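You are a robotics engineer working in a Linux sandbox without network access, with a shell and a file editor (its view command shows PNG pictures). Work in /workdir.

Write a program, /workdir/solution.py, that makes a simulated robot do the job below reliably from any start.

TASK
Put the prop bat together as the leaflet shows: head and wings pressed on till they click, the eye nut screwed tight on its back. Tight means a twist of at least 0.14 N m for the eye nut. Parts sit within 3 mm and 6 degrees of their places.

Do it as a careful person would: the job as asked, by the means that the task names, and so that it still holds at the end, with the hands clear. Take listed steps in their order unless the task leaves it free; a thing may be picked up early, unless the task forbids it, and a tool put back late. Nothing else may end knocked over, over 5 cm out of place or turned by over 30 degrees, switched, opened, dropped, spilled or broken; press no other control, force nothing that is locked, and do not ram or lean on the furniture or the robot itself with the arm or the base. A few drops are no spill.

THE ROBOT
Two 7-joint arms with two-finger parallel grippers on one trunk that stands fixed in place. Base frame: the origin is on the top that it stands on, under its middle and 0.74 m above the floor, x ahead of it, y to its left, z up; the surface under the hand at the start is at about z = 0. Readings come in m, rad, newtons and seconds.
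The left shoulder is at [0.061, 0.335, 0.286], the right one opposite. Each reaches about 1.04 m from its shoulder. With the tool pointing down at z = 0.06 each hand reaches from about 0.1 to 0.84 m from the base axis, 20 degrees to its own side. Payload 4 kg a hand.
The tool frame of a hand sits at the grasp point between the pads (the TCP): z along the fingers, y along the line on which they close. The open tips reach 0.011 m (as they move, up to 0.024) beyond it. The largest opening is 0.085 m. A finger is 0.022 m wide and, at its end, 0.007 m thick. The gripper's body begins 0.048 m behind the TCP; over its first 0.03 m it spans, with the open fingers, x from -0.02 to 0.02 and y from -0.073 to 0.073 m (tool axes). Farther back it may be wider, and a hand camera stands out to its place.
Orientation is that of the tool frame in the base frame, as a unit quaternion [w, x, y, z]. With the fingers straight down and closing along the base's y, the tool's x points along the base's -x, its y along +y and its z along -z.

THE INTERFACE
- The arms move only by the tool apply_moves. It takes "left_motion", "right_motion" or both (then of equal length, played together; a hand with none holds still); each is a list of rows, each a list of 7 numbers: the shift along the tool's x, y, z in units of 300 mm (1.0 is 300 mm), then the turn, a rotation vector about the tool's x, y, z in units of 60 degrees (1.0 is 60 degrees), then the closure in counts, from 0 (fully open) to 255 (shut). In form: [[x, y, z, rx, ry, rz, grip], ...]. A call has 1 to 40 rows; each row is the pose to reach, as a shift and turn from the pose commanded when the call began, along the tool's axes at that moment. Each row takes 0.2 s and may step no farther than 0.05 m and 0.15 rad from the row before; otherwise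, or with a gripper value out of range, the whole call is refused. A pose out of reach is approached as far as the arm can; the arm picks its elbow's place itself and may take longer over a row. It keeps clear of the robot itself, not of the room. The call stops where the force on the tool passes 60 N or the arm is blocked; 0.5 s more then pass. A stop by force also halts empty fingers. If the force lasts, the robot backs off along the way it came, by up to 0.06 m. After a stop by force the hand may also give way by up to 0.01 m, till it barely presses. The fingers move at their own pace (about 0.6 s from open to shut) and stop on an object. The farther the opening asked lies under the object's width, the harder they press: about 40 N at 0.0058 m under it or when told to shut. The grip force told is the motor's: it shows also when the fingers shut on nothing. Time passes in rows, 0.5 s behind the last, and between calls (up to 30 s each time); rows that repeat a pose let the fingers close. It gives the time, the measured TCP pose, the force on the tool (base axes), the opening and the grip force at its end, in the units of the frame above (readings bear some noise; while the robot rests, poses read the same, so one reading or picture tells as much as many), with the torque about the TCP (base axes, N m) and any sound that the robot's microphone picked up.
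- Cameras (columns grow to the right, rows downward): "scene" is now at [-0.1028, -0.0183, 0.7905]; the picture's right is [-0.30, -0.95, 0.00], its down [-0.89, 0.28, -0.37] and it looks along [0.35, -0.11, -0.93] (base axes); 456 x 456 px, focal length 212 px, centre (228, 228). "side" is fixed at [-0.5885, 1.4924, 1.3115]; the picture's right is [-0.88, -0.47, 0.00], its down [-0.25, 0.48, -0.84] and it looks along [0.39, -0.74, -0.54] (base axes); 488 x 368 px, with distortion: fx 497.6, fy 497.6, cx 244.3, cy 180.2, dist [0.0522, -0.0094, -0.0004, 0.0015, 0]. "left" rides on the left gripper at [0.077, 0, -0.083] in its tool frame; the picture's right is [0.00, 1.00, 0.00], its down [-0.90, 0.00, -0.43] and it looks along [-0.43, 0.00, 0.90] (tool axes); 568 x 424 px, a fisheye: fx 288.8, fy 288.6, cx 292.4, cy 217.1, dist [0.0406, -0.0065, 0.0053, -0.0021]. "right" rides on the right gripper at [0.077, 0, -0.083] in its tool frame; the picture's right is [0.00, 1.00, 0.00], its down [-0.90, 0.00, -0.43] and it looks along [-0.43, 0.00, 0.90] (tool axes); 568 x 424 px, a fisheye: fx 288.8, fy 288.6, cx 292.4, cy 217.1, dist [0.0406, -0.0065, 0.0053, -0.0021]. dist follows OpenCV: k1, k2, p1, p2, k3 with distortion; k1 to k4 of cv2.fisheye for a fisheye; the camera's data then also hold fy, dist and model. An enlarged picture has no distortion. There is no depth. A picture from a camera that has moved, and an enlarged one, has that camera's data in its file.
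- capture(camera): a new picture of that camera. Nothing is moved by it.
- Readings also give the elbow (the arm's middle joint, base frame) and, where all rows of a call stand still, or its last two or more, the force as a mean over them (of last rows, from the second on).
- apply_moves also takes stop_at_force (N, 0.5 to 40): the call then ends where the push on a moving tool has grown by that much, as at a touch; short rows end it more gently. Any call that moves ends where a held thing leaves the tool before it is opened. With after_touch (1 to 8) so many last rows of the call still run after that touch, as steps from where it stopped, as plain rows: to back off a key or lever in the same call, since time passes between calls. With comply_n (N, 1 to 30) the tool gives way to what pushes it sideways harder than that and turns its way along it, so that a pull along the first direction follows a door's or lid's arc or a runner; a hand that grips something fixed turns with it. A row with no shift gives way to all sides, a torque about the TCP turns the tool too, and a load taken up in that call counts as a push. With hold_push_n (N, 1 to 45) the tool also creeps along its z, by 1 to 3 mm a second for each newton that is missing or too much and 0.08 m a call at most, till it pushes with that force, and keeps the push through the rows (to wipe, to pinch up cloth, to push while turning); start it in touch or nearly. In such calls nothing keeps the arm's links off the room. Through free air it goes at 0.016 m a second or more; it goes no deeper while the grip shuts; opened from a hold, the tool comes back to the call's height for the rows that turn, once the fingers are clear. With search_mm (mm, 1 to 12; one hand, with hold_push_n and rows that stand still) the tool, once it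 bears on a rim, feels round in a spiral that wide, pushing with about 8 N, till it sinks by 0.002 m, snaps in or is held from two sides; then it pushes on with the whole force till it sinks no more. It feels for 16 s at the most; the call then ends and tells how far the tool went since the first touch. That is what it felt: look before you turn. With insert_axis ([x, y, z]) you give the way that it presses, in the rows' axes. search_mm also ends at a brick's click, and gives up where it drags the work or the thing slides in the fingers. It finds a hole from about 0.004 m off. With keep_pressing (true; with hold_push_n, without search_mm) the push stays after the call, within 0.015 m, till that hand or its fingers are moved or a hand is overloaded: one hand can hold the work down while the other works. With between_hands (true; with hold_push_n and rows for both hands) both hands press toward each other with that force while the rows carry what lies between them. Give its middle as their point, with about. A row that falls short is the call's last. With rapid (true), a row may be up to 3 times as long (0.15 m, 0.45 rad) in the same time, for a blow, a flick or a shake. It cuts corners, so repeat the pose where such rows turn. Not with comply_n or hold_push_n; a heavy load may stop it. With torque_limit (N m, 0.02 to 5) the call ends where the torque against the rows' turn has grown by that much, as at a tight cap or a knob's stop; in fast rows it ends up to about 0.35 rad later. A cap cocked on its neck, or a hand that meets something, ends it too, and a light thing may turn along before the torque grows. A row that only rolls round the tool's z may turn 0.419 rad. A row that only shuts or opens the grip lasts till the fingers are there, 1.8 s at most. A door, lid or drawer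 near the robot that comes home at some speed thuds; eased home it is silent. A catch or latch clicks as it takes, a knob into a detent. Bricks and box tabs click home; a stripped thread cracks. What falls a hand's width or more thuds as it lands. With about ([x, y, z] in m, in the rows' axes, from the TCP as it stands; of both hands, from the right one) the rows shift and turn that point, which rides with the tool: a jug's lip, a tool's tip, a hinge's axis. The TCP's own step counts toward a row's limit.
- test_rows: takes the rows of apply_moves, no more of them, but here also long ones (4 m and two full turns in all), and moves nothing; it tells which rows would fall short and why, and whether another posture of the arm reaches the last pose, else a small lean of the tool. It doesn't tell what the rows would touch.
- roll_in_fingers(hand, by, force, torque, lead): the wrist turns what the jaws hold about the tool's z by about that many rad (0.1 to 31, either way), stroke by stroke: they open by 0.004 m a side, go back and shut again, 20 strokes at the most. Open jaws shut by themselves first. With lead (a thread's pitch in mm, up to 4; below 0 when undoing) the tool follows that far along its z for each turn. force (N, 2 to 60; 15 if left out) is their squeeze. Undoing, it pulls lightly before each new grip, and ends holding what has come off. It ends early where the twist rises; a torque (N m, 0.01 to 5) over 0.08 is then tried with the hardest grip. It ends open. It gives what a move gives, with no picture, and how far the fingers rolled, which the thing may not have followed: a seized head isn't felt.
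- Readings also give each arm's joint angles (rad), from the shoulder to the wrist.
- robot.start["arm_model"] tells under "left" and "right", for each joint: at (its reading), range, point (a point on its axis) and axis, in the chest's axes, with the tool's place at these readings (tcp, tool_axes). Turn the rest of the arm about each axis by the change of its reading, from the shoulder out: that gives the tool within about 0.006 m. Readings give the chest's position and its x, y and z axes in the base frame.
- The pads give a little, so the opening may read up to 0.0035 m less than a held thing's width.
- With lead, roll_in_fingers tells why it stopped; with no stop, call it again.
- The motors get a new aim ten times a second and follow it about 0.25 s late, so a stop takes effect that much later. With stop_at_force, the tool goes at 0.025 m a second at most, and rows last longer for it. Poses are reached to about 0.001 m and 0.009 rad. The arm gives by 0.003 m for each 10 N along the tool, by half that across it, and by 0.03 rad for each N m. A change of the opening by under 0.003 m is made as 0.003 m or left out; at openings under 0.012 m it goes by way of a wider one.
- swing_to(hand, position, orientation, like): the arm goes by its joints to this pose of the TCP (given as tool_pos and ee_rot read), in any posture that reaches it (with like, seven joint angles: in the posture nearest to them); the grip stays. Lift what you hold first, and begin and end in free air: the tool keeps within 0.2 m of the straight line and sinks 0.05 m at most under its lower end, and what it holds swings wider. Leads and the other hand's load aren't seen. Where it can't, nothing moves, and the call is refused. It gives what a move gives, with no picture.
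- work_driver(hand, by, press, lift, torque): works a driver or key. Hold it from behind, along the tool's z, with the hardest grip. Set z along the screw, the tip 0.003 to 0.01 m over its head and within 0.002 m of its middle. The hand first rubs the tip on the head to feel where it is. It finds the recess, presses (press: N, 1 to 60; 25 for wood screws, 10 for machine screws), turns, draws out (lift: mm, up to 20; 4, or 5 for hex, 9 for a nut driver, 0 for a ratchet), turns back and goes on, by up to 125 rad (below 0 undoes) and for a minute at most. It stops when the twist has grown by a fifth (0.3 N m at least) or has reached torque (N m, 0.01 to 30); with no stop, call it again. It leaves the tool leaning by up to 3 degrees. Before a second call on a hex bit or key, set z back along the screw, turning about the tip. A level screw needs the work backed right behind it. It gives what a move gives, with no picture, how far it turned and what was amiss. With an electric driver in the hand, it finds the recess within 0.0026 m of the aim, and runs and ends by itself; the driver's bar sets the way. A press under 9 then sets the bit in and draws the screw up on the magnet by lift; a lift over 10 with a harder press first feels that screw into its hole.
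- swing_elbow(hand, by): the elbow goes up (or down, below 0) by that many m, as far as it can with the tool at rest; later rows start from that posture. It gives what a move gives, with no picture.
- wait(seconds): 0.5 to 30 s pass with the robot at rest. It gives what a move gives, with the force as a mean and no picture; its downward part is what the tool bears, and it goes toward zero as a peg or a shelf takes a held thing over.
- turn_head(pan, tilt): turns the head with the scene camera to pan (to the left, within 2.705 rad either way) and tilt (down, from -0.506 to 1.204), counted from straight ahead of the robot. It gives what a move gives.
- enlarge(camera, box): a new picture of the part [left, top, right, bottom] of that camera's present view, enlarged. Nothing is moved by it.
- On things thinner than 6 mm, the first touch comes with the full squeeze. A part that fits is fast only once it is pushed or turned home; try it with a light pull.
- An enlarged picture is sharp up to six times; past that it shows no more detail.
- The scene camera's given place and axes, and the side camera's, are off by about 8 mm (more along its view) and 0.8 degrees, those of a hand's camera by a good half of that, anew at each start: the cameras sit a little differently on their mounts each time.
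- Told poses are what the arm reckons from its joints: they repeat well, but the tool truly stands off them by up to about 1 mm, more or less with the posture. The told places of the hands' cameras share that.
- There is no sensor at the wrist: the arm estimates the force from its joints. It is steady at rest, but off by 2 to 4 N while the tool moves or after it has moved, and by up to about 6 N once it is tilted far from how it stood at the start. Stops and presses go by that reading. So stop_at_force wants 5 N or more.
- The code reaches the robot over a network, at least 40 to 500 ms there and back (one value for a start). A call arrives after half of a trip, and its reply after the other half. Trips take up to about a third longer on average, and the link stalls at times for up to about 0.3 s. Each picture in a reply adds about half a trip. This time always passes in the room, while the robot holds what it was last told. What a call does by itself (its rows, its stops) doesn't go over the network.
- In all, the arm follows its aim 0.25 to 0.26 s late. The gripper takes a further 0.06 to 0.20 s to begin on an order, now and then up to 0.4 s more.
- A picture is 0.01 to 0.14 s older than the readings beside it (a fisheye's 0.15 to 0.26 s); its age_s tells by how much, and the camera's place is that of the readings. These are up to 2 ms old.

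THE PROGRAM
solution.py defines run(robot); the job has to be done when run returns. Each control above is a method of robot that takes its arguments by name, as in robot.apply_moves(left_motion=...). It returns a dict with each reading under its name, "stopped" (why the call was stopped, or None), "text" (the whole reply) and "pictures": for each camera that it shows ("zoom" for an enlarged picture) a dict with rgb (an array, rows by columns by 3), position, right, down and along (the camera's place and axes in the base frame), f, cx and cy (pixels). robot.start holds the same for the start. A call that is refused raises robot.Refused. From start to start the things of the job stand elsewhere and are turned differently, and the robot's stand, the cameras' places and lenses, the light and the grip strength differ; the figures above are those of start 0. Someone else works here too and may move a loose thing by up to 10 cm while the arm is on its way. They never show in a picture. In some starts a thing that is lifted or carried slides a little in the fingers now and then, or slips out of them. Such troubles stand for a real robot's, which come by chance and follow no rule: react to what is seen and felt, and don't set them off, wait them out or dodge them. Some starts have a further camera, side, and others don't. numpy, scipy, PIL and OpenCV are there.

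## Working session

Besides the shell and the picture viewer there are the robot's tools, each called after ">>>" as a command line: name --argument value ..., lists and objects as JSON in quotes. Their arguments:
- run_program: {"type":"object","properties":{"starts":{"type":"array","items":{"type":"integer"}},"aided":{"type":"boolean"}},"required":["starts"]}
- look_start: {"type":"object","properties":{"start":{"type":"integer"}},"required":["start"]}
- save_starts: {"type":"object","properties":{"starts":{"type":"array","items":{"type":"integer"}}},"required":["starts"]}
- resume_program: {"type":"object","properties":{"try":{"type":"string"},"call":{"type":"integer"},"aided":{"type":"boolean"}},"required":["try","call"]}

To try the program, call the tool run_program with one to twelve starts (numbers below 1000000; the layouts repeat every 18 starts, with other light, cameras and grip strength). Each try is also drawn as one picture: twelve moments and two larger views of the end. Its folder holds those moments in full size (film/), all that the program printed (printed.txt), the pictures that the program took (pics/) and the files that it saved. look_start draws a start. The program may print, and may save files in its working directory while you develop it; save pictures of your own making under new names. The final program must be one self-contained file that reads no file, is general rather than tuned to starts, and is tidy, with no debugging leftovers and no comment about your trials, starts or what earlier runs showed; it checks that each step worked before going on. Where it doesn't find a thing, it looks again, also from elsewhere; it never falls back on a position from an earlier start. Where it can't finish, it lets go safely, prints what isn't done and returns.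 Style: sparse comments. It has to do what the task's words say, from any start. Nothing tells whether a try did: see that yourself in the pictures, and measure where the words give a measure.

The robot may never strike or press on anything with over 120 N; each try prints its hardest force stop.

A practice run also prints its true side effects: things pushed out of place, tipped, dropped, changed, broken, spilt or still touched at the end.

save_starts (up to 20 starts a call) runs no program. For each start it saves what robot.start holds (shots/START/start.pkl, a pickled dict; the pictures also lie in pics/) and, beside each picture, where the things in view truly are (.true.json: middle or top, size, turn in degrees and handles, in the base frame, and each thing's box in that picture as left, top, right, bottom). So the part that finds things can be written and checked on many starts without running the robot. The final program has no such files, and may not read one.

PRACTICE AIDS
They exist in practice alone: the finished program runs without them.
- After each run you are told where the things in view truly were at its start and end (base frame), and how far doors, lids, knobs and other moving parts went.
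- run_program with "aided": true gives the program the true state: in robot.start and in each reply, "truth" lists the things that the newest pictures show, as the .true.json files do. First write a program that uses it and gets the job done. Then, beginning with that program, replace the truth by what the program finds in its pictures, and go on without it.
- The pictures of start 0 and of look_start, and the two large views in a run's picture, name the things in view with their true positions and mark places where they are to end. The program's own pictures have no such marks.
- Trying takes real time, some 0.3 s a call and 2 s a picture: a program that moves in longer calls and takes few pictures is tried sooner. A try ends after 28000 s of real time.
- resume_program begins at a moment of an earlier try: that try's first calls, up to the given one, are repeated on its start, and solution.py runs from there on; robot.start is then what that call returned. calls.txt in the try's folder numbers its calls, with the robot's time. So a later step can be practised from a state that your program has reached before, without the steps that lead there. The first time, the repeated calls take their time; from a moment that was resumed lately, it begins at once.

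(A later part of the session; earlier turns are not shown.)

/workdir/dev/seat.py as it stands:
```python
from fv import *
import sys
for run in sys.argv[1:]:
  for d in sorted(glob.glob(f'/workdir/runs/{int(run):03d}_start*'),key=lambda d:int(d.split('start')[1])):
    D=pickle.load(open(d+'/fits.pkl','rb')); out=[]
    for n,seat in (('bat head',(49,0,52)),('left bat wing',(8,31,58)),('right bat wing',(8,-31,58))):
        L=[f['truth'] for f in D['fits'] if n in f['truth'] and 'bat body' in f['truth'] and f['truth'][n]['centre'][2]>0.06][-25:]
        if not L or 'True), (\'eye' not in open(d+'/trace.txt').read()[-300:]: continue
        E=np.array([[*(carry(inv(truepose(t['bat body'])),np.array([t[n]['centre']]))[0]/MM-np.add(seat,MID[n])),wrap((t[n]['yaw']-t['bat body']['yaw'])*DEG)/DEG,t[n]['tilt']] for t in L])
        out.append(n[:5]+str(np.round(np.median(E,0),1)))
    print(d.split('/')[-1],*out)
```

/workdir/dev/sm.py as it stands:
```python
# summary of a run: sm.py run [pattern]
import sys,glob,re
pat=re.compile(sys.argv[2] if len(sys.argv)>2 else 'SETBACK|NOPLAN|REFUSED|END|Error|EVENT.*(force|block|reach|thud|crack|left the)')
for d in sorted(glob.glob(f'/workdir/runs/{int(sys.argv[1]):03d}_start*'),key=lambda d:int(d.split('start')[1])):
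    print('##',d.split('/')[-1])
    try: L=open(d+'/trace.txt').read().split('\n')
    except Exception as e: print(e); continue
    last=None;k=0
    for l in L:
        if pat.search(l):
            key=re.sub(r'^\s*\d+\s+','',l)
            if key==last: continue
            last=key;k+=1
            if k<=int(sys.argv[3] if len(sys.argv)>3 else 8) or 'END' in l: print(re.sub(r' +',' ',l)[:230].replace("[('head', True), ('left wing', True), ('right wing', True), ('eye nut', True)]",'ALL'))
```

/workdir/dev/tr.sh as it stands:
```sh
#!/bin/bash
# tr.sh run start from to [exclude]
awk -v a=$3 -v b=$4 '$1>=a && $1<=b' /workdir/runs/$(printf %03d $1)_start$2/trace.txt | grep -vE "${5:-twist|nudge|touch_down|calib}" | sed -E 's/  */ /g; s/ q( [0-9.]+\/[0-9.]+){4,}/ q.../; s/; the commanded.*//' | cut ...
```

>>> run_program --starts '[45,46,47,48,49,50,51,52,53]' --aided true

```text
start 45: the program ran to its end; ended at 1281 s after 808 calls; force stops 0; side effects: none; picture: runs/038_start45/film.png
truly, at the start (base frame, m): bat body middle [0.277, 0.16, 0.042], turned 34.0 degrees; bat head middle [0.358, -0.043, 0.016], turned -77.0 degrees; left bat wing middle [0.163, -0.174, 0.008], turned -178.0 degrees; right bat wing middle [0.415, -0.159, 0.008], turned 1.0 degrees; eye nut middle [0.289, -0.273, 0.006], turned -6.0 degrees; bat leaflet middle [0.626, -0.155, 0.133], turned -91.0 degrees; small headstone middle [0.33, 0.315, 0.044], turned -90.0 degrees; finial middle [0.267, 0.287, 0.024], turned 90.0 degrees; finial middle [0.267, 0.345, 0.024], turned 90.0 degrees; finial middle [0.211, 0.287, 0.024], turned 90.0 degrees; finial middle [0.211, 0.345, 0.024], turned 90.0 degrees
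truly, at the end (base frame, m): bat body middle [0.264, 0.163, 0.042], turned -83.0 degrees; bat head middle [0.272, 0.107, 0.077], turned -83.0 degrees; left bat wing middle [0.359, 0.17, 0.066], turned -82.0 degrees; right bat wing middle [0.171, 0.147, 0.066], turned -84.0 degrees; eye nut middle [0.263, 0.173, 0.096], turned 61.0 degrees; tall picket middle [0.278, 0.753, 0.089], turned -90.0 degrees; tall picket middle [0.278, 0.697, 0.089], turned -90.0 degrees; short picket middle [0.222, 0.753, 0.074], turned -90.0 degrees; short picket middle [0.222, 0.697, 0.074], turned -90.0 degrees
the left arm was held up
the head is not where it was
the left arm was held up
the right arm was held up
the right arm was held up
The bat is assembled.

start 46: the program ran to its end; ended at 1276 s after 707 calls; force stops 0; side effects: none; picture: runs/038_start46/film.png
truly, at the start (base frame, m): bat body middle [0.188, 0.023, 0.042], turned -11.0 degrees; bat head middle [0.302, 0.044, 0.016], turned 169.0 degrees; left bat wing middle [0.165, -0.14, 0.008], turned -145.0 degrees; right bat wing middle [0.395, -0.138, 0.008], turned 95.0 degrees; eye nut middle [0.399, 0.002, 0.006], turned -163.0 degrees; bat leaflet middle [0.598, -0.07, 0.133], turned -89.0 degrees; small headstone middle [0.33, 0.315, 0.044], turned -90.0 degrees; finial middle [0.267, 0.287, 0.024], turned 90.0 degrees; finial middle [0.267, 0.345, 0.024], turned 90.0 degrees; finial middle [0.211, 0.287, 0.024], turned 90.0 degrees; finial middle [0.211, 0.345, 0.024], turned 90.0 degrees
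truly, at the end (base frame, m): bat body middle [0.185, 0.021, 0.042], turned -30.0 degrees; bat head middle [0.234, -0.007, 0.077], turned -30.0 degrees; left bat wing middle [0.236, 0.1, 0.066], turned -29.0 degrees; right bat wing middle [0.142, -0.064, 0.066], turned -30.0 degrees; eye nut middle [0.176, 0.026, 0.096], turned -95.0 degrees; tall picket middle [0.278, 0.697, 0.089], turned -90.0 degrees
the right arm was held up
the right arm was held up
the head is not where it was
the left arm was held up
the left arm was held up
The bat is assembled.

start 47: the program ran to its end; ended at 737 s after 429 calls; force stops 0; side effects: none; picture: runs/038_start47/film.png
truly, at the start (base frame, m): bat body middle [0.323, 0.11, 0.042], turned 158.0 degrees; bat head middle [0.188, -0.031, 0.016], turned -84.0 degrees; left bat wing middle [0.424, -0.277, 0.008], turned 28.0 degrees; right bat wing middle [0.188, -0.196, 0.008], turned 52.0 degrees; eye nut middle [0.285, -0.032, 0.006], turned -148.0 degrees; bat leaflet middle [0.615, 0.061, 0.133], turned -93.0 degrees; small headstone middle [0.33, 0.315, 0.044], turned -90.0 degrees; finial middle [0.267, 0.287, 0.024], turned 90.0 degrees
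truly, at the end (base frame, m): bat body middle [0.326, 0.114, 0.042], turned 134.0 degrees; bat head middle [0.288, 0.154, 0.077], turned 133.0 degrees; left bat wing middle [0.255, 0.052, 0.066], turned 134.0 degrees; right bat wing middle [0.391, 0.182, 0.066], turned 133.0 degrees; eye nut middle [0.334, 0.106, 0.096], turned 52.0 degrees; tall picket middle [0.278, 0.753, 0.089], turned -90.0 degrees; tall picket middle [0.278, 0.697, 0.089], turned -90.0 degrees; short picket middle [0.222, 0.753, 0.074], turned -90.0 degrees; short picket middle [0.222, 0.697, 0.074], turned -90.0 degrees
the left arm found no way
The bat is assembled.

start 48: the program ran to its end; ended at 987 s after 517 calls; force stops 0; side effects: none; picture: runs/038_start48/film.png
truly, at the start (base frame, m): bat body middle [0.383, -0.009, 0.042], turned -91.0 degrees; bat head middle [0.276, 0.037, 0.016], turned 110.0 degrees; left bat wing middle [0.123, -0.186, 0.008], turned 40.0 degrees; right bat wing middle [0.22, 0.174, 0.008], turned -61.0 degrees; eye nut middle [0.419, -0.221, 0.006], turned -157.0 degrees; bat leaflet middle [0.563, 0.006, 0.133], turned -89.0 degrees; small headstone middle [0.33, 0.315, 0.044], turned -90.0 degrees; finial middle [0.267, 0.287, 0.024], turned 90.0 degrees; finial middle [0.211, 0.287, 0.024], turned 90.0 degrees; finial middle [0.267, 0.345, 0.024], turned 90.0 degrees; finial middle [0.211, 0.345, 0.024], turned 90.0 degrees
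truly, at the end (base frame, m): bat body middle [0.395, -0.018, 0.042], turned 176.0 degrees; bat head middle [0.339, -0.015, 0.077], turned 176.0 degrees; left bat wing middle [0.384, -0.112, 0.066], turned 177.0 degrees; right bat wing middle [0.398, 0.076, 0.066], turned 175.0 degrees; eye nut middle [0.405, -0.019, 0.096], turned 35.0 degrees; tall picket middle [0.278, 0.753, 0.089], turned -90.0 degrees; tall picket middle [0.278, 0.697, 0.089], turned -90.0 degrees; short picket middle [0.222, 0.753, 0.074], turned -90.0 degrees; short picket middle [0.222, 0.697, 0.074], turned -90.0 degrees
The bat is assembled.

start 49: the program ran to its end; ended at 822 s after 539 calls; force stops 0; side effects: none; picture: runs/038_start49/film.png
truly, at the start (base frame, m): bat body middle [0.378, -0.144, 0.042], turned -117.0 degrees; bat head middle [0.341, 0.234, 0.016], turned 19.0 degrees; left bat wing middle [0.195, -0.065, 0.008], turned -4.0 degrees; right bat wing middle [0.343, 0.096, 0.008], turned -167.0 degrees; eye nut middle [0.163, -0.273, 0.006], turned -132.0 degrees; bat leaflet middle [0.607, 0.05, 0.133], turned -91.0 degrees; small headstone middle [0.33, 0.315, 0.044], turned -90.0 degrees; finial middle [0.267, 0.287, 0.024], turned 90.0 degrees; finial middle [0.211, 0.287, 0.024], turned 90.0 degrees; finial middle [0.267, 0.345, 0.024], turned 90.0 degrees; finial middle [0.211, 0.345, 0.024], turned 90.0 degrees
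truly, at the end (base frame, m): bat body middle [0.375, -0.142, 0.042], turned -141.0 degrees; bat head middle [0.331, -0.177, 0.077], turned -141.0 degrees; left bat wing middle [0.431, -0.218, 0.066], turned -141.0 degrees; right bat wing middle [0.312, -0.071, 0.066], turned -141.0 degrees; eye nut middle [0.383, -0.135, 0.096], turned 19.0 degrees; tall picket middle [0.278, 0.697, 0.089], turned -90.0 degrees
the left arm was held up
The bat is assembled.

start 50: the program ran to its end; ended at 801 s after 535 calls; force stops 0; side effects: none; picture: runs/038_start50/film.png
truly, at the start (base frame, m): bat body middle [0.171, 0.148, 0.042], turned 174.0 degrees; bat head middle [0.375, 0.144, 0.016], turned -94.0 degrees; left bat wing middle [0.086, -0.189, 0.008], turned -174.0 degrees; right bat wing middle [0.412, 0.008, 0.008], turned 50.0 degrees; eye nut middle [0.132, -0.013, 0.006], turned -120.0 degrees; small headstone middle [0.33, 0.265, 0.044], turned -90.0 degrees; bat leaflet middle [0.624, -0.067, 0.133], turned -92.0 degrees; fence leaflet middle [0.614, 0.47, 0.133], turned -90.0 degrees; finial middle [0.267, 0.295, 0.024], turned 90.0 degrees; finial middle [0.267, 0.237, 0.024], turned 90.0 degrees; fence cross rail middle [0.33, 0.47, 0.006], turned -90.0 degrees; finial middle [0.211, 0.295, 0.024], turned 90.0 degrees; finial middle [0.211, 0.237, 0.024], turned 90.0 degrees; tall picket middle [0.278, 0.647, 0.089], turned -90.0 degrees
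truly, at the end (base frame, m): bat body middle [0.187, 0.143, 0.042], turned -122.0 degrees; bat head middle [0.158, 0.095, 0.077], turned -121.0 degrees; left bat wing middle [0.265, 0.089, 0.066], turned -121.0 degrees; right bat wing middle [0.104, 0.188, 0.066], turned -122.0 degrees; eye nut middle [0.193, 0.152, 0.096], turned 67.0 degrees; tall picket middle [0.278, 0.703, 0.089], turned -90.0 degrees; tall picket middle [0.278, 0.647, 0.089], turned -90.0 degrees; short picket middle [0.222, 0.703, 0.074], turned -90.0 degrees; short picket middle [0.222, 0.647, 0.074], turned -90.0 degrees
The bat is assembled.

start 51: the program ran to its end; ended at 1045 s after 572 calls; force stops 0; side effects: none; picture: runs/038_start51/film.png
truly, at the start (base frame, m): bat body middle [0.245, -0.166, 0.042], turned 175.0 degrees; bat head middle [0.257, 0.097, 0.016], turned 101.0 degrees; left bat wing middle [0.293, -0.002, 0.008], turned -85.0 degrees; right bat wing middle [0.126, 0.152, 0.008], turned -131.0 degrees; eye nut middle [0.326, -0.283, 0.006], turned 35.0 degrees; bat leaflet middle [0.571, -0.157, 0.133], turned -105.0 degrees; small headstone middle [0.33, 0.315, 0.044], turned -90.0 degrees
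truly, at the end (base frame, m): bat body middle [0.246, -0.162, 0.042], turned 151.0 degrees; bat head middle [0.197, -0.137, 0.078], turned 153.0 degrees; left bat wing middle [0.197, -0.243, 0.066], turned 152.0 degrees; right bat wing middle [0.288, -0.077, 0.066], turned 151.0 degrees; eye nut middle [0.256, -0.167, 0.096], turned -65.0 degrees; tall picket middle [0.278, 0.697, 0.089], turned -90.0 degrees
the left arm was held up
The bat is assembled.

start 52: the program ran to its end; ended at 1027 s after 680 calls; force stops 0; side effects: none; picture: runs/038_start52/film.png
truly, at the start (base frame, m): bat body middle [0.165, -0.004, 0.042], turned -101.0 degrees; bat head middle [0.25, 0.148, 0.016], turned 48.0 degrees; left bat wing middle [0.401, -0.14, 0.008], turned -2.0 degrees; right bat wing middle [0.125, 0.193, 0.008], turned -9.0 degrees; eye nut middle [0.2, -0.256, 0.006], turned -86.0 degrees; bat leaflet middle [0.618, -0.071, 0.133], turned -89.0 degrees; small headstone middle [0.33, 0.315, 0.044], turned -90.0 degrees; finial middle [0.267, 0.287, 0.024], turned 90.0 degrees; finial middle [0.267, 0.345, 0.024], turned 90.0 degrees; fence leaflet middle [0.613, 0.52, 0.133], turned -90.0 degrees; finial middle [0.211, 0.287, 0.024], turned 90.0 degrees; finial middle [0.211, 0.345, 0.024], turned 90.0 degrees; fence cross rail middle [0.33, 0.52, 0.006], turned -90.0 degrees
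truly, at the end (base frame, m): bat body middle [0.144, -0.101, 0.042], turned -84.0 degrees; bat head middle [0.151, -0.157, 0.077], turned -83.0 degrees; left bat wing middle [0.239, -0.095, 0.066], turned -83.0 degrees; right bat wing middle [0.051, -0.116, 0.066], turned -84.0 degrees; eye nut middle [0.143, -0.091, 0.096], turned 91.0 degrees; tall picket middle [0.278, 0.697, 0.089], turned -90.0 degrees; short picket middle [0.222, 0.697, 0.074], turned -90.0 degrees
the body is not where it was
the thread of the eye nut did not catch
the thread of the eye nut did not catch
The bat is assembled.

start 53: the program ran to its end; ended at 1051 s after 601 calls; force stops 0; side effects: none; picture: runs/038_start53/film.png
truly, at the start (base frame, m): bat body middle [0.237, -0.123, 0.042], turned -178.0 degrees; bat head middle [0.346, 0.085, 0.016], turned -48.0 degrees; left bat wing middle [0.241, -0.312, 0.008], turned -105.0 degrees; right bat wing middle [0.224, 0.053, 0.008], turned 166.0 degrees; eye nut middle [0.357, -0.111, 0.006], turned -133.0 degrees; bat leaflet middle [0.566, -0.03, 0.133], turned -93.0 degrees; small headstone middle [0.28, 0.215, 0.044], turned -90.0 degrees
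truly, at the end (base frame, m): bat body middle [0.24, -0.121, 0.042], turned 162.0 degrees; bat head middle [0.186, -0.103, 0.077], turned 162.0 degrees; left bat wing middle [0.205, -0.209, 0.066], turned 162.0 degrees; right bat wing middle [0.265, -0.029, 0.066], turned 161.0 degrees; eye nut middle [0.249, -0.124, 0.096], turned 21.0 degrees; tall picket middle [0.228, 0.653, 0.089], turned -90.0 degrees; tall picket middle [0.228, 0.597, 0.089], turned -90.0 degrees; short picket middle [0.172, 0.597, 0.074], turned -90.0 degrees
the left wing was not gripped well
the left wing is not where it was
The bat is assembled.
```

```bash
cd /workdir/dev && cp -r ../src /tmp/src_038 && python sm.py 38 'SETBACK|NOPLAN|REFUSED|END|Error|EVENT.*(force|block|reach|thud|crack)|TEST' 8 | cut -c1-260; python seat.py 38
```

```text
## 038_start45
 107 SETBACK in follow the left arm was held up
 245 SETBACK in take the head is not where it was
 312 SETBACK in follow the left arm was held up
 391 EVENT apply_moves stopped in row 10 (right hand): the held thing left the tool; the commanded pose is now the measured one ['heard: thud'] [32.0, 0.0]
 391 SETBACK in follow the right arm was held up
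 402 NOPLAN next_move ['right wing', False] 0s
 563 SETBACK in follow the right arm was held up
 808 END ALL True cpu 112 pics 96
## 038_start46
 145 SETBACK in follow the right arm was held up
 321 SETBACK in take the head is not where it was
 426 SETBACK in follow the left arm was held up
 707 END ALL True cpu 93 pics 83
## 038_start47
 57 EVENT swing_elbow None ['left hand out of reach, approached as far as the arm can: row 1'] [85.1, 85.1]
 57 SETBACK in travel the left arm found no way
 429 END ALL True cpu 32 pics 54
## 038_start48
 517 END ALL True cpu 57 pics 71
## 038_start49
 140 SETBACK in follow the left arm was held up
 539 END ALL True cpu 51 pics 63
## 038_start50
 535 END ALL True cpu 51 pics 59
## 038_start51
 171 SETBACK in follow the left arm was held up
 572 END ALL True cpu 61 pics 63
## 038_start52
 63 SETBACK in take the body is not where it was
 420 SETBACK in screw_on the thread of the eye nut did not catch
 680 END ALL True cpu 63 pics 77
## 038_start53
 105 SETBACK in take the left wing was not gripped well
 113 SETBACK in take the left wing is not where it was
 601 END ALL True cpu 38 pics 66
038_start45 bat h[0.7 1.1 0.3 0.  0. ] left [-0.7  0.6  0.3  1.   0. ] right[-0.8  0.2  0.3 -1.   0. ]
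038_start46 bat h[0.5 0.3 0.3 0.  0. ] left [-0.6 -0.6  0.3  1.   0. ] right[-0.  -0.6  0.3  0.   0. ]
038_start47 bat h[-0.7 -0.5  0.3 -1.   0. ] left [-0.6 -0.4  0.3  0.   0. ] right[-1.5  0.5  0.3 -1.   0. ]
038_start48 bat h[0.2 0.9 0.3 0.  1. ] left [-0.9  0.   0.3  1.   0. ] right[-1.7  0.5  0.3 -1.   0. ]
038_start49 bat h[ 0.3 -0.5  0.3  0.   0. ] left [-1.  -0.2  0.3  0.   0. ] right[-1.  -0.3  0.3  0.   0. ]
038_start50 bat h[0.2 0.8 0.3 1.  0. ] left [-0.8  0.3  0.3  1.   0. ] right[0.5 0.3 0.3 0.  0. ]
038_start51 bat h[-0.9  1.9  1.3  2.   3. ] left [-1.7  0.1  0.3  1.   0. ] right[-0.8 -0.2  0.3  0.   0. ]
038_start52 bat h[0.5 1.1 0.3 1.  0. ] left [-1.3  0.6  0.3  1.   0. ] right[-0.1  0.4  0.3  0.   0. ]
038_start53 bat h[ 1.  -0.4  0.3  0.   0. ] left [0.8 0.  0.3 0.  0. ] right[-0.6 -0.7  0.3 -1.   0. ]
```

```bash
cd /workdir && echo "## 51"; n=$(grep -n 'step head .* seat' runs/038_start51/trace.txt | tail -1 | awk -F: '{print $2}' | awk '{print $1}'); dev/tr.sh 38 51 $n $((n+52)) 'twist|calib' | head -40; echo "## 52"; W=200 dev/tr.sh 38 52 385 540 'calib|nudge -> \[-0. -0. -1.\]' | head -50
```

```text
## 51
 222 step head left g0 seat 0
 231 examine -> head 1.00 [390.5 100.4 0.6] y-119 t1 pic 33 q 1.00/1.00 err [0.7 0.6 0.3] yaw -0.3 tilt 0.6/0
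 241 take -> z 37.6 F [ 0.2 -0.2 0.7] gap 37.2 g 35 off [ 0.7 0. -0.4] [-0.2 0.3 -0.2] q3 0.1
 245 in_hand -> pic 34 q 1.00/0.78 moved [-0.4 -0. 0.2] [-0.1 -0.3 -0.1] err [ 0.3 0.3 -0.3] yaw -0.1 tilt 0.4/1 gap 37.2
 252 line_up -> pic 35 q 0.99/1.00 0.99/1.00 body err [-0.9 -0.5 0.8] yaw -0.6 tilt 0.1/0 off [ 0.2 -0.3 11.8] home z 90.3 z 102.1 F [ 1.3 2.3 -1.9] gap 36.9 g 34
 257 nudge -> [ 0. 0. -9.5] z 98.3 F [0.5 4. 8.3] gap 36.9 g 34
 258 nudge -> [0. 0. 7.5] z 101.4 F [ 1.6 1.4 -1.7] gap 36.9 g 34
 261 nudge -> [ 0. 0. -8.4] z 98.3 F [-0.3 0.5 6.3] gap 36.9 g 34
 262 nudge -> [0. 0. 7.5] z 102.3 F [-0.6 0.5 -3.1] gap 36.9 g 33
 267 nudge -> [ 0. 0. -8.4] z 98.2 F [-0.4 3.3 7.6] gap 36.9 g 34
 268 nudge -> [0. 0. 7.4] z 101.8 F [ 0.9 2.7 -3.2] gap 36.9 g 34
 270 nudge -> [ 0. 0. -8.7] z 96.0 F [2.5 3.5 2.5] gap 36.9 g 34
 270 slip_on -> off [ 2.5 -0.3 5.7]
 271 nudge -> [ 0.9 0.4 -1.5] z 95.5 F [1. 2.5 3.1] gap 36.9 g 34
 272 nudge -> [-0. 0.1 -1.5] z 95.0 F [0.6 3.3 6.4] gap 36.9 g 34
 273 nudge -> [-0.1 0.5 -1.5] z 94.7 F [-0.6 2. 5.8] gap 36.9 g 33
 274 nudge -> [ 0. -0.1 -1.5] z 93.7 F [-0.6 2.8 8. ] gap 36.9 g 34
## 52
 396 take -> z 35.8 F [-0.3 0.1 -0.5] gap 6.0 g 29 off [-0. 0. 0.6] [ 0.4 -0.1 0. ] q3 -0.0
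 400 in_hand -> pic 46 q 0.95/0.12 moved [-1.2 -0. 0.7] [ 0. -12. -0.] err [-1.6 1.5 -0.5] yaw 0.4 tilt 12.3/0 gap 6.0
 403 line_up -> pic 47 q 0.91/0.77 0.99/0.58 body err [-0.2 0.8 -0. ] yaw 0.4 tilt 0.3/0 off [-0.2 -0.2 12.7] home z 113.4 z 126.1 F [ 0.7 0.4 -0.1] gap 6.0 g 29
 410 nudge -> [0. 0. 2.3] z 119.5 F [0.7 1.4 0.9] gap 6.0 g 30
 410 touch_down -> pads at 93.5
 411 nudge -> [-0. -0. -3.] z 119.5 F [0.5 2.9 7. ] gap 6.0 g 29
 413 twist -> 90 along 0.2 sum 0.25 pic 48 q 0.85/0.61 z 119.4 F [-0.5 2.8 8.4] gap 6.0 g 29 Tz 0.02 bat -60.0 [149. -99. 42.] eye -119.0 [144. -91. 102.]
 414 nudge -> [0. 0. 3.] z 119.7 F [-0.4 1.7 0.3] gap 6.0 g 29
 415 nudge -> [0. 0. 1.2] z 120.7 F [ 0.1 0.2 -0.4] gap 6.0 g 29
 416 nudge -> [0. 0. 1.2] z 121.4 F [ 0. 0.6 -0.2] gap 6.0 g 29
 417 nudge -> [0. 0. 1.2] z 122.4 F [ 0. 0.9 -0.6] gap 6.0 g 29
 418 nudge -> [0. 0. 1.2] z 124.4 F [-0.6 0. 0. ] gap 6.0 g 29
 419 nudge -> [0. 0. 1.2] z 125.2 F [-0.2 -0.3 0.1] gap 6.0 g 29
 419 held_fast -> False
 420 SETBACK in screw_on the thread of the eye nut did not catch
 424 in_hand -> pic 49 q 1.00/0.12 moved [-0.1 -0. 0.3] [ 0. -1.3 -0. ] err [-1.2 1.1 -0.1] yaw -0.0 tilt 13.3/0 gap 6.0
 433 step eye nut left g11 seat 2
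 441 examine -> eye nut 0.84 [ 230.5 -256.3 1.7] y-59 t12 pic 50 q... err [-0.6 0.4 2. ] yaw -0.0 tilt 11.9/0
 450 take -> z 36.1 F [-1.2 0.9 0.2] gap 6.0 g 29 off [-0.1 0. -0.1] [ 0. -0. 0.] q3 -0.0
 454 in_hand -> pic 51 q 1.00/0.14 moved [-1.1 -0.1 0.9] [ 0.1 -10. 0. ] err [-0.6 0.5 0.5] yaw 0.3 tilt 10.2/12 gap 6.0
 461 line_up -> pic 52 q 0.90/0.76 1.00/0.58 body err [ 0.2 1.1 -0. ] yaw 0.3 tilt 0.3/0 off [ 0.7 -0.3 13.2] home z 112.9 z 126.1 F [-0.4 1.1 0.4] gap 6.0 g 29
 466 nudge -> [0. 0. 1.9] z 120.7 F [-0.9 1.2 0.4] gap 6.0 g 29
 466 touch_down -> pads at 94.8
 467 nudge -> [-0. -0. -3.] z 120.4 F [-1.1 2.3 6.2] gap 6.0 g 29
 469 twist -> 90 along -0.2 sum 0.25 pic 53 q 0.90/0.54 z 120.5 F [0.7 1. 5.8] gap 6.0 g 29 Tz 0.09 bat -60.0 [149. -99. 42.] eye -119.0 [143. -92. 103.]
 470 nudge -> [0. 0. 3.] z 120.5 F [ 0.4 -0.2 3. ] gap 6.0 g 29
 471 nudge -> [0. 0. 1.2] z 121.4 F [0.7 1.1 0.5] gap 6.0 g 29
 472 nudge -> [0. 0. 1.2] z 122.6 F [0.3 0.8 0.9] gap 6.0 g 29
 473 nudge -> [0. 0. 1.2] z 123.5 F [0.3 1.3 0.3] gap 6.0 g 30
 474 nudge -> [0. 0. 1.2] z 124.4 F [ 0. 1.2 -0.2] gap 6.0 g 30
 475 nudge -> [0. 0. 1.2] z 126.0 F [0.4 1.3 0. ] gap 6.0 g 29
 475 held_fast -> False
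 476 SETBACK in screw_on the thread of the eye nut did not catch
 480 in_hand -> pic 54 q 1.00/0.13 moved [-0.1 -0. 0.2] [ 0. -0.9 -0. ] err [0.1 0.7 0.1] yaw 0.0 tilt 22.5/0 gap 6.0
 489 step eye nut left g13 > [350. -20. 0.] y-150 t0
 497 examine -> eye nut 0.94 [ 232.2 -260.6 -0. ] y-59 t0 pic 55 q... err [0.2 0.4 0.7] yaw -0.1 tilt 0.1/0
 497 take -> None
 497 step eye nut left g11 seat 2
 505 examine -> eye nut 0.90 [ 232. -260.6 -0.2] y-59 t0 pic 56 q 0.90/1.00 err [0. 0.4 0.5] yaw 0.2 tilt 0.0/0
 517 take -> z 35.1 F [0.4 0.9 0.5] gap 6.0 g 29 off [0.4 0. 0. ] [ 0.1 -0.1 0.2] q3 -0.0
 521 in_hand -> pic 57 q 1.00/0.19 moved [ 0.1 -0. -0.3] [-0. 1.1 0. ] err [-0.1 -0.2 0.6] yaw -0.7 tilt 0.6/1 gap 6.0
 524 line_up -> pic 58 q 0.87/0.75 0.99/0.58 body err [-0.1 0.4 -0. ] yaw 0.2 tilt 0.3/0 off [ 0. 0.3 12.9] home z 112.0 z 124.9 F [-0.3 1.2 -0.4] gap 6.0 g 29
 532 nudge -> [0. 0. 2.5] z 117.5 F [0. 1.8 0.8] gap 6.0 g 29
 532 touch_down -> pads at 93.1
 533 nudge -> [-0. -0. -3.] z 117.5 F [-0.2 3.4 6.8] gap 6.0 g 29
 535 twist -> 90 along -0.1 sum 0.25 pic 59 q 0.87/0.48 z 117.2 F [0.3 4.3 6.2] gap 6.0 g 29 Tz 0.01 bat -60.0 [149. -99. 42.] eye -120.0 [144. -90. 101.]
 536 nudge -> [0. 0. 3.] z 117.3 F [ 0.6 2. -0.3] gap 6.0 g 29
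 537 nudge -> [0. 0. 1.2] z 117.3 F [ 0.5 1.2 -3.4] gap 6.0 g 29
 538 nudge -> [0. 0. 1.2] z 117.3 F [ 0.6 0.9 -6.6] gap 6.0 g 29
 539 nudge -> [-0. -0. -2.4] z 117.3 F [ 0.4 2.2 -0.9] gap 6.0 g 29
```

```bash
cd /workdir && echo "## 47"; W=250 dev/tr.sh 38 47 40 70; grep -E '^(4[5-9]|5[0-9]) ' runs/038_start47/moves.txt | cut -c1-170; echo "## 36"; W=170 dev/tr.sh 37 36 340 480 | head -40
```

```text
## 47
 41 scan ((0, 0.05), ())
 45 scan ((0, 0.3), ())
 49 scan ((0, 0.55), ())
 53 step head left g4 > [190. 140. 0.] y180 t0
 57 EVENT swing_elbow None ['left hand out of reach, approached as far as the arm can: row 1'] [85.1, 85.1]
 57 SETBACK in travel the left arm found no way
 57 step head left g7 > [ 310. -140. 0.] y-30 t0
 63 examine -> head 0.98 [210.6 -22.6 7.8] y-84 t71 pic 20 q 0.98/1.00 err [-0. 0.7 -0. ] yaw -0.0 tilt 70.5/71
46 swing l 0 p [360.2 300.5 360. ] F [ 0.4 -0.7 -0.9] T [ 2.6 -0.8  0.5] gap 85.1 q [ 0.3 -0.   0.2  1.7  0.   1.5 -1.7]
47 apply l 1 p [360.2 300.  359.9] F [ 0.3 -0.7 -0.9] T [ 2.6 -0.9  0.5] gap 85.1 q [ 0.3 -0.   0.2  1.7  0.   1.5 -1.7]
48 apply l 1 p [360.2 300.  359.9] F [ 0.3 -0.6 -0.9] T [ 2.4 -0.9  0.4] gap 85.1 q [ 0.3 -0.   0.2  1.7  0.   1.5 -1.7]
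50 swing l 0 p [359.9 550.3 359.8] F [ 1.8 -0.3 -2.3] T [1.1 2.5 0.1] gap 85.1 q [-0.6  0.1  0.1  1.5 -0.   1.5 -0.9]
51 apply l 1 p [360.  549.9 359.8] F [ 1.8 -0.5 -2.3] T [1.3 2.5 0. ] gap 85.1 q [-0.6  0.1  0.1  1.5 -0.   1.5 -0.9]
52 apply l 1 p [360.  549.9 359.8] F [ 1.8 -0.3 -2.2] T [1.1 2.5 0.1] gap 85.1 q [-0.6  0.1  0.1  1.5 -0.   1.5 -0.9]
54 swing l 0 p [ 28.2 -53.4 359.6] F [ 1.1 -0.6  0.7] T [ 1.3  1.2 -0.6] gap 85.1 q [ 1.6  0.2 -0.   1.5  0.   1.5 -2.4]
55 apply l 1 p [ 28.5 -53.4 359.6] F [ 1.1 -0.6  0.7] T [ 1.4  1.3 -0.5] gap 85.1 q [ 1.6  0.2 -0.   1.5  0.   1.5 -2.4]
56 apply l 1 p [ 28.5 -53.4 359.6] F [ 1.2 -0.6  0.7] T [ 1.4  1.4 -0.5] gap 85.1 q [ 1.6  0.2 -0.   1.5  0.   1.5 -2.4]
57 swing l 0 p [ 28.5 -53.4 359.6] F [ 1.1 -0.6  0.6] T [ 1.4  1.2 -0.5] gap 85.1 q [ 1.6  0.2 -0.   1.5  0.   1.5 -2.4]
58 swing l 0 p [ 95.9 -53.2 359.7] F [ 1.6  0.4 -0.2] T [0.9 1.1 0.5] gap 85.1 q [ 1.4  0.2 -0.1  1.5  0.   1.5  1. ]
59 apply l 1 p [ 95.9 -53.3 359.8] F [ 1.7  0.3 -0.2] T [1.  1.3 0.5] gap 85.1 q [ 1.4  0.2 -0.1  1.5  0.   1.5  1. ]
## 36
 340 slip_on -> off [-1.1 1.3 4.5]
 349 EVENT apply_moves None ['heard: snap'] [16.0, 64.0]
 353 step eye nut right g11 seat 10
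 362 examine -> eye nut 0.49 [429.1 -19.7 0.1] y150 t0 pic 40 q... err [-0.9 0.3 0.8] yaw -0.2 tilt 0.1/0
 362 lose eye nut
 362 SETBACK in take the eye nut is not where it was
 362 scan ((0, 0.05), (1,))
 370 examine -> body 0.93 [349.4 81.1 0.5] y-40 t0 pic 42 q 0.93/1.00 err [-0.8 1. 0.5] yaw -0.3 tilt 0.1/0
 370 scan ((1, 0.05), (1,))
 375 scan ((1, -0.2), (1,))
 380 examine -> eye nut 0.93 [429.7 -21.9 -0. ] y-30 t0 pic 45 q... err [-0.3 -1.9 0.7] yaw 179.9 tilt 0.1/0
 380 scan ((0, -0.2), (1,))
 386 examine -> eye nut 0.84 [430.6 -19.7 0. ] y149 t0 pic 47 q... err [0.7 0.4 0.7] yaw -1.0 tilt 0.1/0
 386 scan ((0, 0.3), (1,))
 390 scan ((1, -0.45), (1,))
 395 scan ((0, 0.55), (1,))
 401 examine -> eye nut 0.45 [160.6 665.8 9.9] y92 t102 pic 51 q... err [-251.1 686.6 -12. ] yaw -57.7 tilt 102.0/0
 401 scan ((1, -0.7), (1,))
 406 step eye nut right g10 seat 0
 412 examine -> eye nut 0.56 [429. -19.5 -0.1] y-30 t0 pic 53 q... err [-1. 0.5 0.6] yaw -179.8 tilt 0.0/0
 412 lose eye nut
 412 SETBACK in take the eye nut is not where it was
 412 scan ((0, 0.05), (1,))
 420 examine -> body 0.91 [349.6 81.4 0.7] y-40 t0 pic 55 q 0.91/1.00 err [-0.6 1.3 0.7] yaw -0.3 tilt 0.1/0
 420 scan ((1, 0.05), (1,))
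 426 examine -> eye nut 0.74 [430.1 -21.5 -0.2] y-30 t0 pic 57 q... err [ 0.1 -1.5 0.5] yaw 179.7 tilt 0.1/0
 426 scan ((1, -0.2), (1,))
 430 scan ((0, -0.2), (1,))
 436 examine -> eye nut 0.85 [430.6 -20. 0. ] y149 t0 pic 60 q 0.85/1.00 err [0.7 0.1 0.7] yaw -1.0 tilt 0.1/0
 437 examine -> eye nut 0.80 [430.7 -19.9 0. ] y-31 t0 pic 61 q... err [0.7 0.1 0.7] yaw 179.0 tilt 0.1/0
 437 scan ((0, 0.3), (1,))
 441 scan ((1, -0.45), (1,))
 446 scan ((0, 0.55), (1,))
 452 examine -> eye nut 0.41 [185.1 667. -0.1] y144 t0 pic 65 q... err [-244.9 687. 0.6] yaw -6.3 tilt 0.0/0
 452 scan ((1, -0.7), (1,))
 457 step eye nut right g11 seat 10
 463 examine -> eye nut 0.51 [429.4 -19.2 -0.1] y150 t0 pic 67 q... err [-0.6 0.8 0.6] yaw 0.1 tilt 0.0/0
 463 lose eye nut
 463 SETBACK in take the eye nut is not where it was
 463 scan ((0, 0.05), (1,))
```

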